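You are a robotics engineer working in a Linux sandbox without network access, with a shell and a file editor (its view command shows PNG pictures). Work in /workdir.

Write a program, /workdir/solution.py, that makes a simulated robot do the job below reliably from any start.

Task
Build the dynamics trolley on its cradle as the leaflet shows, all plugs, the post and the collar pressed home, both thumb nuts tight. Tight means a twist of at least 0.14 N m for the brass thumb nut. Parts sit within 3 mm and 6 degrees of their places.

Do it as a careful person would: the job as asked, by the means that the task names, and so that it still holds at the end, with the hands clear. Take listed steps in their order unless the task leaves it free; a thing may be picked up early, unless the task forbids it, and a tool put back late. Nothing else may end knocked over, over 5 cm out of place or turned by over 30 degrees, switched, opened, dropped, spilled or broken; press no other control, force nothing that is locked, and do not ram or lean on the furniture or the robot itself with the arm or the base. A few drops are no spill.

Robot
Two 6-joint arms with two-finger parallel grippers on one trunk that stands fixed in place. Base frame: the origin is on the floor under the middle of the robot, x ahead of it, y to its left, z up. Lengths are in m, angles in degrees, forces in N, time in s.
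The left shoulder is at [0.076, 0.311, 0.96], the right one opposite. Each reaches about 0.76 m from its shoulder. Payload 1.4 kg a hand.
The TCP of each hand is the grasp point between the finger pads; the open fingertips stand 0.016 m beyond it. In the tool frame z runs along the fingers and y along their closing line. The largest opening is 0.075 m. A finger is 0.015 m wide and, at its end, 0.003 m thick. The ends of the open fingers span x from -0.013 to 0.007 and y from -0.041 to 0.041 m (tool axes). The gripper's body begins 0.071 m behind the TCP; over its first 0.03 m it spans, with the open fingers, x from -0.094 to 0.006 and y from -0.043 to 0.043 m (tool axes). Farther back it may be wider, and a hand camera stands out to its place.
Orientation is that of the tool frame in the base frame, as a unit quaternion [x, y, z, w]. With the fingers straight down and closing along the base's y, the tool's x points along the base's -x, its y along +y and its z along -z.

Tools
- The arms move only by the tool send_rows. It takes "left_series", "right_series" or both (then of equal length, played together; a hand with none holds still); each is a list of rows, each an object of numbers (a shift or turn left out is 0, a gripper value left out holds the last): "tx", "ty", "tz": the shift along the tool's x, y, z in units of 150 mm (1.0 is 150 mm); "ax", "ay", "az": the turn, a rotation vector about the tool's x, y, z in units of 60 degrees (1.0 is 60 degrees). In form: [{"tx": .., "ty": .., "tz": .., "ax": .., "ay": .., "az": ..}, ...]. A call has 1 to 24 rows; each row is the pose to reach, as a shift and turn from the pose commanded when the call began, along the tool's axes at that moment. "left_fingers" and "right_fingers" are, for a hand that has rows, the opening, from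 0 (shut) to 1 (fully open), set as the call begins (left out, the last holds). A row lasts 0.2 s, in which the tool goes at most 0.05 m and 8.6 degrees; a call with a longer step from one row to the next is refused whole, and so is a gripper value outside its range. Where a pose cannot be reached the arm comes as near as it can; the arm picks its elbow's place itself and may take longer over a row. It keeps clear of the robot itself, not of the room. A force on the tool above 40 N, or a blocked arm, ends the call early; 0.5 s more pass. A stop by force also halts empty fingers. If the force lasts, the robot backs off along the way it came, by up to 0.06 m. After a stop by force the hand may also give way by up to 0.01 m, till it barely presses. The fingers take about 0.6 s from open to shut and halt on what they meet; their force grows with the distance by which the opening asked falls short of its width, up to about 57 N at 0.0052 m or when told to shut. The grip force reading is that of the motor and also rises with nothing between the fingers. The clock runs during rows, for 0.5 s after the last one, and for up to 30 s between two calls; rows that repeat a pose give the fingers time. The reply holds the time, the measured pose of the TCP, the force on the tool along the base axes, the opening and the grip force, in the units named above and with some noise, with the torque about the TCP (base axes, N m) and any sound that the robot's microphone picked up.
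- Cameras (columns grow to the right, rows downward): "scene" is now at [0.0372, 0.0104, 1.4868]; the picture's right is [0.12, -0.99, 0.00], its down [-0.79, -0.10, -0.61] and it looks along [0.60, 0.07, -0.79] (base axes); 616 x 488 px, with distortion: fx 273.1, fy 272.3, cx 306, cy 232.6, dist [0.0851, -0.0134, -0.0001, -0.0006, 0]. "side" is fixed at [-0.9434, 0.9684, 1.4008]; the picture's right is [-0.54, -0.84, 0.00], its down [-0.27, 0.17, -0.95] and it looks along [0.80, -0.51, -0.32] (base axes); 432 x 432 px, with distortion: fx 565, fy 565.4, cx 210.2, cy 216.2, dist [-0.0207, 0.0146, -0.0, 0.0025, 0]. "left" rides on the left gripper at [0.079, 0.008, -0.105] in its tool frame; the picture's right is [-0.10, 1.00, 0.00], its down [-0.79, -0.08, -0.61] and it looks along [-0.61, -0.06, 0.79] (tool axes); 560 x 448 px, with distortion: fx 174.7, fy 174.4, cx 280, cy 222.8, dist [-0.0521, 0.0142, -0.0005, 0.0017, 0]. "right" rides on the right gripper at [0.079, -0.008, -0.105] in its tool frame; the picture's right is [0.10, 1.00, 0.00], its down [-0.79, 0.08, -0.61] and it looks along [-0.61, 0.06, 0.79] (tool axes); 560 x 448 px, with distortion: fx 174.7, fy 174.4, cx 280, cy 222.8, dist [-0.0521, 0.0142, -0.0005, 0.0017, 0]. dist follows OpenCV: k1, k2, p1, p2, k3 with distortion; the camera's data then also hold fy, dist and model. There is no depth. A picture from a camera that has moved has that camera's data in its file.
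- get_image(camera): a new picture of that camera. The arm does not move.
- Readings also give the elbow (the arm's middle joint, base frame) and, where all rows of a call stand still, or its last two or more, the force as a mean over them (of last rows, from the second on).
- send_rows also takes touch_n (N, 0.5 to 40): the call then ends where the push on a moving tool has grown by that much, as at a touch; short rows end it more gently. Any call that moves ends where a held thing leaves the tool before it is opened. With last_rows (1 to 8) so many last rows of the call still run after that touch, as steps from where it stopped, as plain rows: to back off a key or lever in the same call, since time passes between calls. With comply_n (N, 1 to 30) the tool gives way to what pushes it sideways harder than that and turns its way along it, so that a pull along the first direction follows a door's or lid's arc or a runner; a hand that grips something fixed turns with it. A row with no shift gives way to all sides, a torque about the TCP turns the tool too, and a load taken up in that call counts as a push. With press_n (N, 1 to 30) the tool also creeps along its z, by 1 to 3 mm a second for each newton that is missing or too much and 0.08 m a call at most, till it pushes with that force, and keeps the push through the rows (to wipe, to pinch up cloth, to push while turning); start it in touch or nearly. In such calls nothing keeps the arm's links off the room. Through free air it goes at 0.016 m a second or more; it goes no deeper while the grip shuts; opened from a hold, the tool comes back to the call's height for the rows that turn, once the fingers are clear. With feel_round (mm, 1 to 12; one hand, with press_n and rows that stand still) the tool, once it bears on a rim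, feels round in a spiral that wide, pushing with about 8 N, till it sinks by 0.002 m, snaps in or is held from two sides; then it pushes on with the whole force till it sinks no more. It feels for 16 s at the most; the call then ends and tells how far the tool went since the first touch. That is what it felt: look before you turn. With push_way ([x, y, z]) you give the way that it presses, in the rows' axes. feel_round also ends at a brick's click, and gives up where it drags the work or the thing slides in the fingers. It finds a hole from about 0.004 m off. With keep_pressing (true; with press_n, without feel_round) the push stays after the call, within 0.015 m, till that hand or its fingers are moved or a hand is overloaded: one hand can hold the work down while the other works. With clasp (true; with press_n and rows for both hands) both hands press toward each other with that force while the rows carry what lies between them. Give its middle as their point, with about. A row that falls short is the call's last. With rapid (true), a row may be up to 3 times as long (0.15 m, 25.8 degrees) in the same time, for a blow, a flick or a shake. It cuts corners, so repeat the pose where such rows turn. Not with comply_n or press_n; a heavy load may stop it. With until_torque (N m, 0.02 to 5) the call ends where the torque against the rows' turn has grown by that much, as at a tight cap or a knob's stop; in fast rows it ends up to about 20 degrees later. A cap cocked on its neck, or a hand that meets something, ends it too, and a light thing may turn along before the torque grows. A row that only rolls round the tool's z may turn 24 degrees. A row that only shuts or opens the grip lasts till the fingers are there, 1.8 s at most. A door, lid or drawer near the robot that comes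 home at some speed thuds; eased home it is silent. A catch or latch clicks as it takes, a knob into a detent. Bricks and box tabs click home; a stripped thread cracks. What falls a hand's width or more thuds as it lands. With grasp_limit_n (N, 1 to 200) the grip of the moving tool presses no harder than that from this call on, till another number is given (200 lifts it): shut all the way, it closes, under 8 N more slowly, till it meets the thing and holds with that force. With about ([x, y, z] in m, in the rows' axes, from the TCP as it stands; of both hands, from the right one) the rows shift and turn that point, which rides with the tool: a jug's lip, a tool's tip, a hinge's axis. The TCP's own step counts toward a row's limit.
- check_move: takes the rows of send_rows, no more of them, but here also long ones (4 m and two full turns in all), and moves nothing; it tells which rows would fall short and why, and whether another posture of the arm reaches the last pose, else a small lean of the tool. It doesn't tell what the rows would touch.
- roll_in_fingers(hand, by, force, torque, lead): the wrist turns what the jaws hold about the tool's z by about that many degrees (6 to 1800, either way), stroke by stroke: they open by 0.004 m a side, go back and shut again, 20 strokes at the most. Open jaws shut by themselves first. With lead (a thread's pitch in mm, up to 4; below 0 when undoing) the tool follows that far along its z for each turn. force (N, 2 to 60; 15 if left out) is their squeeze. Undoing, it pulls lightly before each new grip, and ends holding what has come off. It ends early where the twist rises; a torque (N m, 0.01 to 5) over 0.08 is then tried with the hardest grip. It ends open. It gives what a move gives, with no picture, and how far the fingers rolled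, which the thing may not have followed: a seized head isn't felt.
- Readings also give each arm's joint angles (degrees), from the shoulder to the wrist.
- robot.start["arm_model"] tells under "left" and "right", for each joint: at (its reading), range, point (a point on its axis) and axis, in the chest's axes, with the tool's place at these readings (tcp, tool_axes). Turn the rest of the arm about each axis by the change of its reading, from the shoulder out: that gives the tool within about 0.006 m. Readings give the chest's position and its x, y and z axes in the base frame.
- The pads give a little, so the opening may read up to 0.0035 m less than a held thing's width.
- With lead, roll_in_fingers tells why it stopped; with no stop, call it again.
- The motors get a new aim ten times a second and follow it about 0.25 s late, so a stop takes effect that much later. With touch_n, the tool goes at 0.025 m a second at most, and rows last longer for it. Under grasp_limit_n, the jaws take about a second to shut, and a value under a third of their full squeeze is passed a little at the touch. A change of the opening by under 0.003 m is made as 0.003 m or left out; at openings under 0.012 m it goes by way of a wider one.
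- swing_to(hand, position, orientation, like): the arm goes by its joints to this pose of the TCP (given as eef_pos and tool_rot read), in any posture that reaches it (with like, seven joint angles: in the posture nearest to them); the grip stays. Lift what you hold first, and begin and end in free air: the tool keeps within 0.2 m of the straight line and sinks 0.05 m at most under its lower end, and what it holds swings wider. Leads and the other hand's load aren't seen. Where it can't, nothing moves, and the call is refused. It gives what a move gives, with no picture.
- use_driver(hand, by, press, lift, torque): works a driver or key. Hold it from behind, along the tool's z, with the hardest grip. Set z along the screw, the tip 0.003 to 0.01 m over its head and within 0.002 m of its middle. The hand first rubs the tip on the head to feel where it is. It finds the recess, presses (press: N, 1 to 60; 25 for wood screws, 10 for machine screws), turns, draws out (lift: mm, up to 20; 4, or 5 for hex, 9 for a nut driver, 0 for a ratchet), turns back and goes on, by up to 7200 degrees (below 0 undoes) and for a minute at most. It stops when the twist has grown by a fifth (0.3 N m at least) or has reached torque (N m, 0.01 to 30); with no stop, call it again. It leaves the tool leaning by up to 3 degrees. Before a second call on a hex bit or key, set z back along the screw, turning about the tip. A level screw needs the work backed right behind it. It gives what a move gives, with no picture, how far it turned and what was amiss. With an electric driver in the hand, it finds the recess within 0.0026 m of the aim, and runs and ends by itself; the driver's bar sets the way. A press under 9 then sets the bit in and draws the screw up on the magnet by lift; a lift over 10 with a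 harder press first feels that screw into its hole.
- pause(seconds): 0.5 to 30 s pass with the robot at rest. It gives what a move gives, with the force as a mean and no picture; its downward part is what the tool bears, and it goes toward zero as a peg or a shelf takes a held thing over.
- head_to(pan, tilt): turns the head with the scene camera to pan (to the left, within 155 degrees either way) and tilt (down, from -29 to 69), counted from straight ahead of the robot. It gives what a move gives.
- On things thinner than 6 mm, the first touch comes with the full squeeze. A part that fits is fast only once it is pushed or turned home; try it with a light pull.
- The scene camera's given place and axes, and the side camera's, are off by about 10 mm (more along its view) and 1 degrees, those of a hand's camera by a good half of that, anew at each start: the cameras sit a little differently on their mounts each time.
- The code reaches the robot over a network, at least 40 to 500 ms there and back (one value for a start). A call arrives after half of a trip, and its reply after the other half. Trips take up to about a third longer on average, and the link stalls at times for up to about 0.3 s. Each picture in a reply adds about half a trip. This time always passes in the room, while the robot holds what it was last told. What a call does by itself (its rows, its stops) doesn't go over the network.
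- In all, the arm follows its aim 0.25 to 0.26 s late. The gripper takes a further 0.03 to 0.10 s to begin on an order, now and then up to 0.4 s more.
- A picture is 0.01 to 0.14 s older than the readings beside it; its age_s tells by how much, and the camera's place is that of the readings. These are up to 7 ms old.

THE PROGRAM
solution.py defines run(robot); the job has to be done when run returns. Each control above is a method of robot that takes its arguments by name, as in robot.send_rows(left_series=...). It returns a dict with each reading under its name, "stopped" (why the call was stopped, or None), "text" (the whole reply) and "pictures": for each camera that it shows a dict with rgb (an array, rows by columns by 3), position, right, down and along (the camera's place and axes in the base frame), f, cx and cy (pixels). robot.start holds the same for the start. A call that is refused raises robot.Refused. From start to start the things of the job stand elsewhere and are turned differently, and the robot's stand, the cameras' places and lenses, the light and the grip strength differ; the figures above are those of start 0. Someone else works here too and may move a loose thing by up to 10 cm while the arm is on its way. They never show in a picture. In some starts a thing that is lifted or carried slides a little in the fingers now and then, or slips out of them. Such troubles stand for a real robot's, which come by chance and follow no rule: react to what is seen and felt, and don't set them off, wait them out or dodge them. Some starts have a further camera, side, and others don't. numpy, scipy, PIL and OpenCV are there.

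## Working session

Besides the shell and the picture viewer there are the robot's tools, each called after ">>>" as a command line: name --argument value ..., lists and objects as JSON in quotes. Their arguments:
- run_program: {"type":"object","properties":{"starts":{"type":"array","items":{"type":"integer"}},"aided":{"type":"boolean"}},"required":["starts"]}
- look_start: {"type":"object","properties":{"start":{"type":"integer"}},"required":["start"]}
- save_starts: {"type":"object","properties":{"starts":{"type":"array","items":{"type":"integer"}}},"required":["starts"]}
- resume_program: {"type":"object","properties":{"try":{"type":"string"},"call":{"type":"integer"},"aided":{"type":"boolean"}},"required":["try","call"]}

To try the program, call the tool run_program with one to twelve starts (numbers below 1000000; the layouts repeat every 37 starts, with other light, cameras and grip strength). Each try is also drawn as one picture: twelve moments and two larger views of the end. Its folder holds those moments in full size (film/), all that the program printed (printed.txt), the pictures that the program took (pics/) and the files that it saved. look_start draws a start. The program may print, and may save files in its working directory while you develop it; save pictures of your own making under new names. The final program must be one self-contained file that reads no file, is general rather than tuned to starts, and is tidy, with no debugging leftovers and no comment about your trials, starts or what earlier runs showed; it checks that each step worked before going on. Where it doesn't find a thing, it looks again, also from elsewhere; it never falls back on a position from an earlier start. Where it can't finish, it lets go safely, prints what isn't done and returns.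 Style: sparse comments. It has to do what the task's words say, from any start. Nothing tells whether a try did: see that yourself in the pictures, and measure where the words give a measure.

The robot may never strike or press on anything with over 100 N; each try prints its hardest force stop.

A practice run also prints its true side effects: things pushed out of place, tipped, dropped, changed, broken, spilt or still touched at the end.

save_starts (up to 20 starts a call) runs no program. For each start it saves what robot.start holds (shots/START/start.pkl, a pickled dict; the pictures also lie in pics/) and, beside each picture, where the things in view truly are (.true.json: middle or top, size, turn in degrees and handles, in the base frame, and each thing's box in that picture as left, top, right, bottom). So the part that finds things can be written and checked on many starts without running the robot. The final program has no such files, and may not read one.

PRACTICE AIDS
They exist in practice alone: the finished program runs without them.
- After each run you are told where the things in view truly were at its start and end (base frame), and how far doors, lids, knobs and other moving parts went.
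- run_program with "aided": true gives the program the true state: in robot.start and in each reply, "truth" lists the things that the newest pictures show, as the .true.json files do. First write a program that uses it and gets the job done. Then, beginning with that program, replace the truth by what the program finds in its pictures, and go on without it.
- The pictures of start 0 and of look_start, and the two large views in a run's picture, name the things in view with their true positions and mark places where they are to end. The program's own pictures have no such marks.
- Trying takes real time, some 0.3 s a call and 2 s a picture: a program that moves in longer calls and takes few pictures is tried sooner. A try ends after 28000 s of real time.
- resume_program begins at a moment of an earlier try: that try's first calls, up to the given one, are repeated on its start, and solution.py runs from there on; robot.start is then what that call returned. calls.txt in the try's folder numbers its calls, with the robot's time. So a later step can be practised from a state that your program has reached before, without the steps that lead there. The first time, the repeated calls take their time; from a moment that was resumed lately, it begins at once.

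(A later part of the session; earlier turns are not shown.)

```bash
cd /workdir; ls; ls src; wc -l src/*; paste tmp/p_old.txt tmp/p_new.txt | head -80
```

```text
dev
pics
runs
shots
solution.py
src
start0
tmp
a_geom.py
b_models.py
c_view.py
d_chain.py
e_belief.py
f_hand.py
g_cell.py
h_find.py
i_plan.py
j_build.py
k_turn.py
l_run.py
   217 src/a_geom.py
   182 src/b_models.py
   142 src/c_view.py
    71 src/d_chain.py
   176 src/e_belief.py
   137 src/f_hand.py
   265 src/g_cell.py
   332 src/h_find.py
   201 src/i_plan.py
   618 src/j_build.py
    91 src/k_turn.py
   164 src/l_run.py
  2596 total
0 50RyLy40 11.5 pad 39	0 50RyLy40 11.5 pad 39
1 20Ry20 2.8 pad 145	1 20Ry20 2.8 pad 145
2 10RxLxRxLx20 15.8 pad 97	2 10RxLxRxLx30 17.4 pad 77
3 60Ly60 8.3 pad 151	3 60Ly60 8.3 pad 151
4 20Ry20 3.5 pad 164	4 20Ry20 3.5 pad 164
5 30Rx30 4.8 pad 45	5 30Rx30 4.9 pad 34
6 50RyLy40 11.8 pad 39	6 50RyLy40 11.8 pad 39
7 40Ry40 4.2 pad 105	7 40Ry40 4.2 pad 105
8 50Rx50 11.6 pad 46	8 50Rx50 11.5 pad 37
9 20RxLxRxLx30 16.0 pad 87	9 20RxLxRx60 16.3 pad 72
10 50Ry50 9.1 pad 115	10 50Ry50 9.1 pad 115
11 20RxLxRxLx20 15.9 pad 87	11 20RxLxRxLx30 17.5 pad 72
12 50Ry50 9.4 pad 115	12 50Ry50 9.4 pad 115
13 20Rx20 4.2 pad 39	13 20Rx20 4.4 pad 28
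14 30RxLxRxLx20 15.9 pad 90	14 30RxLxRxLx30 17.6 pad 76
15 50Rx50 6.7 pad 33	15 50Rx50 6.6 pad 52
16 20RxLxRxLx30 16.0 pad 87	16 20RxLxRx60 16.3 pad 72
17 50RyLy40 11.5 pad 39	17 50RyLy40 11.5 pad 39
18 30Rx30 4.6 pad 45	18 30Rx30 4.7 pad 34
19 40Ry40 5.8 pad 105	19 40Ry40 5.8 pad 105
20 10RxLxRxLy0 13.9 pad 63	20 40RyLy40 14.2 pad 17
21 50Rx50 6.7 pad 33	21 50Rx50 6.6 pad 52
22 40Ry40 4.2 pad 105	22 40Ry40 4.2 pad 105
23 50Ly50 6.4 pad 115	23 50Ly50 6.4 pad 115
24 20Ry20 3.1 pad 164	24 20Ry20 3.1 pad 164
25 50Ry50 11.7 pad 115	25 50Ry50 11.7 pad 115
26 30Ry30 3.7 pad 148	26 30Ry30 3.7 pad 148
27 20Ry20 2.7 pad 145	27 20Ry20 2.7 pad 145
28 30Rx30 4.6 pad 45	28 30Rx30 4.7 pad 34
29 40Rx40 5.6 pad 45	29 40Rx40 5.8 pad 34
30 20RxLxRxLx20 15.7 pad 87	30 20RxLxRxLx30 17.5 pad 72
31 50RyLy40 13.2 pad 39	31 50RyLy40 13.2 pad 39
32 40Rx40 5.5 pad 45	32 40Rx40 5.7 pad 34
33 50Rx50 6.7 pad 33	33 50Rx50 6.6 pad 52
34 50RyLy40 10.6 pad 57	34 50RyLy40 10.6 pad 57
35 10RxLxRxLx30 16.0 pad 97	35 10RxLxRxLx30 16.5 pad 77
36 40Ry40 5.8 pad 105	36 40Ry40 5.8 pad 105
```

```bash
cd /workdir; cat src/h_find.py
```

```text
class Finder(Cell):
    """Finds the cradle, the boards and the parts."""

    HEAD_POSES = ((0, 52), (20, 48), (-20, 48), (0, 62))

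    def __init__(self, robot):
        super().__init__(robot)
        self.kinds, self.parts, self.boards = make_kinds(), [], []
        self.cradle = self.add('cradle', cradle_shape(), self.table, np.eye(4))
        self.chassis = self.add('chassis', chassis_shape(), self.cradle, np.eye(4), (0.6, 0.6, 0.2), (0.1, 0.1, 0.5))
        for extras, places in BOARDS:
            board = self.add('board', Shape(BOARD, *extras), self.table, np.eye(4))
            board.place = None
            self.boards.append(board)
            for name, place in places:
                kind = self.kinds[name]
                part = self.add(name, kind.shape, board, place, (0.6, 0.6, 0.3), (0.4, 0.4, 0.5))
                part.kind, part.turned, part.tries = kind, 0, 0
                part.seated = part.snapped = part.forced = part.stuck = False
                self.parts.append(part)
        self.knob = self.add('stand', self.kinds['stand'].shape, self.boards[1], at(0, -25, 22))
        self.knob.kind = self.kinds['stand']

    def add(self, name, shape, parent, local, shift=0, degrees=0):
        body = Body(self.belief, name, shape, parent, local, np.zeros(6))
        body.loosen(spread(shift, degrees))
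        body.found = True
        self.things.append(body)
        return body

    def family(self, body):
        return [body] + [member for child in self.things if child.parent is body for member in self.family(child)]

    def park(self):
        for hand in self.hands:
            if np.abs(hand.q - hand.home).max() > 0.1:
                self.travel(hand, hand.home)

    def overview(self, pan, tilt):
        self.call(self.robot.head_to, pan=pan, tilt=tilt)
        picture = self.take_picture(None)
        self.head.put(None, picture.stated, np.zeros(6))
        self.head.loosen(spread((8, 8, 15), 1.0), picture.stated)
        return picture

    def top_view(self, picture, camera, height):
        """Points in a level plane over the table, and their tones as under a neutral light."""
        grid = np.stack(np.meshgrid(np.arange(170, 900, 3.0), np.arange(-800, 800, 3.0), TABLE + height, indexing='ij'), -1)[:, :, 0]
        local = apply(inv(camera.pose), grid)
        uv = picture.project(local)
        tones, seen = lookup(picture.tones(0.7), uv), picture.inside(uv) & (local[..., 2] > 0)
        middle = seen & (np.abs(grid[..., 0] - 520) < 220) & (np.abs(grid[..., 1]) < 650)
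        tones = tones - np.median(tones[middle], 0) + tone(1.07 * np.array(GREY))
        return grid, np.where(seen[..., None], tones, 9)

    @staticmethod
    def spots(grid, likeness, size, count):
        """The middles of the best patches of about that size."""
        score = cv2.GaussianBlur(likeness.astype(np.float32), (0, 0), size / 10)
        for _ in range(count):
            k = np.unravel_index(score.argmax(), score.shape)
            if score[k] > 0.08:
                yield grid[k]
            score[norm(grid - grid[k]) < size] = 0

    def guess(self, picture, camera, body, poses, reach, blur):
        """Tries the body at each pose with level shifts within reach; returns the best scores and shifted poses."""
        bodies, scores, shifted = self.bodies(), np.zeros(len(poses)), list(poses)
        wanted = [bodies.index(b) for b in self.family(body)]
        for n, pose in enumerate(poses):
            body.local = inv(body.parent.pose) @ pose
            outline = Outline(picture, camera.pose, [(b.shape, b.pose) for b in bodies], wanted, 2.0)
            if len(outline.uv) >= 10:
                pick = self.belief.random.permutation(len(outline.uv))[:160]
                slope = outline.slope[pick, :, :2]
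                line = np.linspace(-reach, reach, min(int(reach * np.median(norm(slope)) / blur) * 2 + 3, 31))
                shifts = np.array(list(itertools.product(line, line)))
                uv = outline.uv[pick] + np.einsum('nij,kj->kni', slope, shifts)
                score = (outline.match(uv, blur, 1.2 * blur + 0.5, pick) - 0.15).sum(1) / np.sqrt(len(pick))
                scores[n], shifted[n] = score.max(), at(*shifts[score.argmax()]) @ pose
        body.local = inv(body.parent.pose) @ shifted[scores.argmax()]
        return scores, shifted

    def viewpoints(self, hand, point, distance, aside=-0.3):
        """Tool poses from which the hand's camera sees the point clear of the fingers, the sight lines, and their lengths."""
        heading = np.degrees(np.arctan2(*(point - hand.chain.points[0])[1::-1]))
        yaws = np.array([at(*point) @ turn(EZ, heading + a) for a in range(-100, 101, 20)])
        pitches = np.array([turn(EY, 180 - a) for a in range(-15, 106, 15)])
        rolls = np.array([turn(EZ, a) for a in range(-120, 121, 30)])
        backs = np.array([at(*-hand.mount[:3, 3] - k * distance * unit(np.array([aside, 0, 1]))) for k in (1, 1.2, 1.45, 1.75, 2.1)])
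        tools = (yaws[:, None, None, None] @ pitches[:, None, None] @ rolls[:, None] @ backs).reshape(-1, 4, 4)
        tools = tools[hand.room(tools) > 8]
        if len(tools):
            tools = tools[self.gaps(tools, hand_points(hand.name, hand.opening, False), 25) >= 25]
        sights = point - (tools @ hand.mount)[:, :3, 3]
        return tools, unit(sights), norm(sights)

    def view(self, hand, point, distance, choice=0):
        """Takes the camera to a viewpoint; each choice looks from another side."""
        tools, sights, lengths = self.viewpoints(hand, point, distance)
        costs = 50 * (lengths / distance + sights[:, 2]) + 0.15 * np.degrees(np.abs(hand.joints(tools) - hand.home)[:, 3:]).sum(1)
        for _ in range(choice if len(tools) else 0):
            costs += 100 * (sights @ sights[costs.argmin()] > 0.83)
        for T in tools[np.argsort(costs)]:
            if self.clearance(hand, [hand.joints(T)], 20)[0] >= 20:
                self.travel(hand, T)
                return True
        return False

    def nearest_hands(self, point):
        return sorted(self.hands, key=lambda hand: norm(hand.chain.points[0] - point))

    def on_table(self):
        return [b for root in [self.cradle] + self.boards + self.parts if root.parent is self.table and root.found for b in self.family(root)]

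    def surroundings(self, part):
        root = part
        while root.parent in self.things:
            root = root.parent
        if root is part and part.parent not in self.hands:
            return [b for b in self.on_table() if b is not part and norm(b.pose[:3, 3] - part.pose[:3, 3]) < 300]
        return [b for b in self.family(root) if b is not part]

    def showing(self, part, eyes):
        """How well a part's edges match the last pictures of some hands."""
        bodies, total, count = self.bodies(), 0, 0
        for eye in eyes:
            outline = Outline(eye.picture, eye.camera.pose, [(b.shape, b.pose) for b in bodies], [bodies.index(part)])
            if len(outline.uv):
                share = min(len(outline.uv), 60)
                total, count = total + share * outline.match().mean(), count + share
        return total / (count + 5)

    def locate(self, part, eyes, guesses, frame=None, trust=1):
        """Fits a part to those pictures from one guess after another, till it shows well.

        A guess is a place and its doubt; trust is put in the first one."""
        before, best = self.belief.save(), (-np.inf, None, None)
        for n, (local, doubt) in enumerate(guesses):
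            for order in itertools.permutations(eyes) if n else [eyes]:
                self.belief.restore(before)
                part.local = local
                part.loosen(doubt, frame)
                for eye in order:
                    self.belief.fit(eye.picture, eye.camera, self.bodies(), [part])
                score, jump = self.showing(part, eyes), norm((part.local - local)[:3] @ np.r_[part.shape.centre, 1])
                merit = score - 0.01 * jump - 0.03 * max(jump - 9, 0)
                merit -= 0.16 * trust / len(eyes) + 0.15 * (n > 2) if n else 0.01 * jump
                if merit > best[0]:
                    best = merit, score, self.belief.save()
            if best[0] > (0.63 if n < 2 else 0.2) and (n or trust):
                break
        self.belief.restore(best[2])
        return best[1]

    def find_fixtures(self):
        fixtures = [(self.cradle, BLUE, 45, 150)] + [(board, WOOD, 22, 260) for board in self.boards]
        for pan, tilt in self.HEAD_POSES:
            picture = self.overview(pan, tilt)
            for body, *_ in fixtures:
                body.local = at(z=-2000)
            for body, colour, height, size in fixtures:
                grid, tones = self.top_view(picture, self.head, height)
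                spots = self.spots(grid, likeness(tones, colour), size, 3)
                poses = [at(x, y, TABLE) @ turn(EZ, yaw) for x, y, _ in spots for yaw in range(-138, -40, 6)]
                self.guess(picture, self.head, body, poses, 36, 1.6)
                body.put(self.table, body.local, spread((25, 25, 0.2), (0.05, 0.05, 4)))
            scores = self.belief.see(picture, self.head, self.bodies(), self.on_table())
            if all(scores.get(body, 0) > 0.45 for body, *_ in fixtures):
                self.table.shape, self.room.shape = room_shapes(*self.cradle.pose[:2, 3])
                return scores
        raise Trouble('the cradle and the boards were not found')

    def look_over(self, hand, fixture):
        for choice in range(3):
            self.view(hand, fixture.middle, 270, choice)
            scores = self.look(hand, *self.family(fixture))
            if scores.get(fixture, 0) > 0.45:
                return scores
        raise Trouble(f'the {hand.name} camera does not show the {fixture.name}')

    def survey(self):
        for hand in self.hands:
            self.swing(hand, hand.q)
        for hand in self.hands:
            self.travel(hand, hand.home)
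        seen = self.find_fixtures()
        for hand, board in zip(self.hands, sorted(self.boards, key=lambda b: -b.pose[1, 3])):
            for fixture in (board, self.cradle):
                seen.update((body, max(score, seen.get(body, 0))) for body, score in self.look_over(hand, fixture).items())
            self.travel(hand, hand.home)
        for part in self.parts:
            if seen.get(part, 0) < 0.25:
                self.lose(part)
        for board in self.boards:
            board.place = inv(self.cradle.pose) @ board.pose

    def lose(self, part, near=None):
        """Takes a part out of the known scene; near is where to look for it first."""
        if part.found:
            part.near = part.pose[:3, 3] if near is None else near
        part.put(self.table, at(z=-2000), np.zeros(6))
        part.found = False

    def strange(self, picture, camera, colour):
        """Where on the table a small patch of a colour shows that nothing known explains."""
        grid, tones = self.top_view(picture, camera, 18)
        eye = camera.pose[:3, 3]
        colours = cast(eye, unit(grid - eye).reshape(-1, 3), [(b.shape, b.pose) for b in self.bodies()])[2].reshape(grid.shape)
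        known = tone(cv2.GaussianBlur(np.abs(colours).astype(np.float32), (0, 0), 1))
        way = tone(np.array(colour)) - known
        share = np.clip(((tones - known) * way).sum(-1) / ((way ** 2).sum(-1) + 0.03), 0, 1.3)
        like = np.minimum(share, 1) * np.exp(-0.5 * (norm(tones - known - share[..., None] * way) / 0.2) ** 2)
        over_table = self.table.shape.distance(apply(inv(self.table.pose), grid), 30) < 19
        like = (like * (colours[..., 0] >= 0) * over_table).astype(np.float32)
        return grid, np.maximum(like - cv2.medianBlur((like * 255).astype(np.uint8), 25) / 255, 0)

    def floors(self, spot):
        """The places on the table, or on what stands there, over which the head would see a small thing at that spot."""
        sight = self.head.pose[:3, 3] - spot
        line = spot + np.arange(0, 96, 4.0)[:, None] * sight / sight[2]
        columns = line[:, None] - np.arange(0, 22.0)[:, None] * EZ
        solid = self.gaps(np.eye(4), columns[:, :, None], 1) < 0.5
        found = [np.r_[spot[:2], self.table.pose[2, 3]]] if not solid[0, :15].any() else []
        for column, hits in zip(columns, solid):
            floor = column[hits.argmax()]
            if hits.argmax() > 4 and all(abs(floor[2] - other[2]) > 5 for other in found):
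                found.append(floor)
        return np.array(found[:5] or [np.r_[spot[:2], TABLE + height] for height in (0, 22)])

    def inspect(self, part, spot):
        """Looks at a spot from two sides to see if and how the part lies there."""
        hand, floors, kind = self.nearest_hands(spot)[0], self.floors(spot), part.kind
        poses = [at(*floor) @ turn(EZ, yaw) @ rest for floor in floors for rest in resting_poses(kind)
                 for yaw in range(0, 10 if kind.round and abs(rest[2, 2]) > 0.9 else 360, 10)]
        total, views = 0, []
        for choice in range(2):
            self.lose(part)
            if not self.view(hand, apply(poses[0], kind.shape.centre) if choice else floors.mean(0) + 10 * EZ, 170, choice):
                return False
            self.look(hand, *self.on_table())
            views.append((hand.picture, hand.camera.pose))
            scores, poses = self.guess(hand.picture, hand.camera, part, poses, 5 if choice else 22, 1.0 if choice else 1.6)
            order = np.argsort(-(total + scores))[:50]
            total, poses = (total + scores)[order], [poses[k] for k in order]
        part.put(self.table, inv(self.table.pose) @ poses[0], spread((2, 2, 0.8), (1.5, 1.5, 5)))
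        part.found = self.belief.see(hand.picture, hand.camera, self.bodies(), [part]).get(part, 0) > max(kind.shows + 0.2, 0.3)
        if part.found:
            self.mind_pins(part, views)
        else:
            self.lose(part)
        return part.found

    def mind_pins(self, part, views):
        """A loose plug's block looks the same several ways round. Its shiny pins and eye, which show as faint streaks, tell which."""
        if part.name not in ('keeper', 'tow eye', 'buffer') or part.pose[2, 2] > 0.97:
            return
        shape, turns = part.shape, [np.eye(4), turn(EX, 180)]
        wires = [(middle + z * EZ, EZ) for middle in shape.centres[-4::2] for z in range(-4, 2)]
        if part.name == 'tow eye':
            wires += [(shape.centres[1] + 6 * R[:3, 0], R[:3, 1]) for R in (turn(EZ, a) for a in range(80, 281, 20))]
            turns = [T @ turn(EY, a) for T in turns for a in range(0, 360, 90)]
        places, ways = np.array(wires).swapaxes(0, 1)

        def evidence(local):
            pose, total = part.parent.pose @ local, 0
            if apply(pose, shape.corners)[:, 2].min() < apply(part.pose, shape.corners)[:, 2].min() - 2:
                return -np.inf
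            points, scene = apply(pose, places), [(shape, pose)] + [(b.shape, b.pose) for b in self.things if b is not part]
            for picture, camera in views:
                sights = unit(points - camera[:3, 3])
                body, solid, _ = cast(camera[:3, 3], sights, scene)
                lines = points[:, None] + unit(np.cross(sights, ways @ pose[:3, :3].T))[:, None] * np.arange(-5, 6)[:, None]
                tones = lookup(picture.tones(0.5), picture.project(apply(inv(camera), lines)))[..., 0]
                streaks = np.abs(tones - np.linspace(tones[:, 0], tones[:, -1], 11, axis=1))[:, 2:-2].max(1)
                clear = (body == 0) & (solid > 0) & (np.abs(tones[:, 0] - tones[:, -1]) < 0.3)
                total += (np.minimum(streaks, 0.35) - 0.11) @ clear
            return total

        best = max((part.local @ at(*shape.centres[0]) @ T @ at(*-shape.centres[0]) for T in turns), key=evidence)
        if angle(best, part.local) > 45:
            part.put(part.parent, best, spread((1, 1, 0.6), (1.5, 1.5, 2)))

    def search(self, part):
        self.lose(part)
        tried = []
        for pan, tilt in self.HEAD_POSES:
            self.park()
            picture = self.overview(pan, tilt)
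            self.belief.see(picture, self.head, self.bodies(), self.on_table())
            grid, like = self.strange(picture, self.head, part.kind.colour)
            like *= 0.5 + 0.5 * np.exp(-(norm((grid - part.near)[..., :2]) / 200) ** 4)
            for spot in self.spots(grid, like, 30, 3):
                if all(norm(spot - other) > 15 for other in tried):
                    tried.append(spot)
                    if self.inspect(part, spot):
                        return self.nearest_hands(spot)[0]
        raise Trouble(f'the {part.name} was not found')

    def refind(self, part):
        """Looks from two sides whether a part is about where it should be, and searches for it if not; returns the hand that looked."""
        if part.found:
            part.loosen(spread((3, 3, 2), 5))
            point = part.middle
            hand, scores, views = self.nearest_hands(point)[0], [], []
            for choice in range(2):
                if self.view(hand, point, 170, choice):
                    scores.append(self.look(hand, *self.surroundings(part), part).get(part, 0))
                    views.append((hand.picture, hand.camera.pose))
            if scores and max(scores) > part.kind.shows + 0.2 and np.mean(scores) > part.kind.shows + 0.08:
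                self.mind_pins(part, views)
                return hand
        return self.search(part)


def resting_poses(kind):
    """The ways in which a part can lie on a level surface, with its middle over the origin."""
    hard = [s for s in kind.shape.solids if s.hard]
    middle = np.average([s.corners.mean(0) for s in hard], 0, [s.hull.volume for s in hard])
    planes = Solid(np.vstack([s.corners for s in hard]), None).planes
    heights = -(planes[:, :3] @ middle + planes[:, 3])
    poses, downs = [], []
    for k in np.argsort(heights):
        down = planes[k, :3]
        stable = (planes[:, :3] @ (middle + heights[k] * down) + planes[:, 3]).max() < 0.01
        if stable and all((kind.same[:, :3, :3] @ other @ down).max() < 0.97 for other in downs):
            downs.append(down)
            T = np.eye(4)
            side = unit(np.cross(down, (0.36, 0.48, 0.8)))
            T[:3, :3] = side, np.cross(side, down), -down
            poses.append(at(z=heights[k]) @ T @ at(*-middle))
    return poses
```

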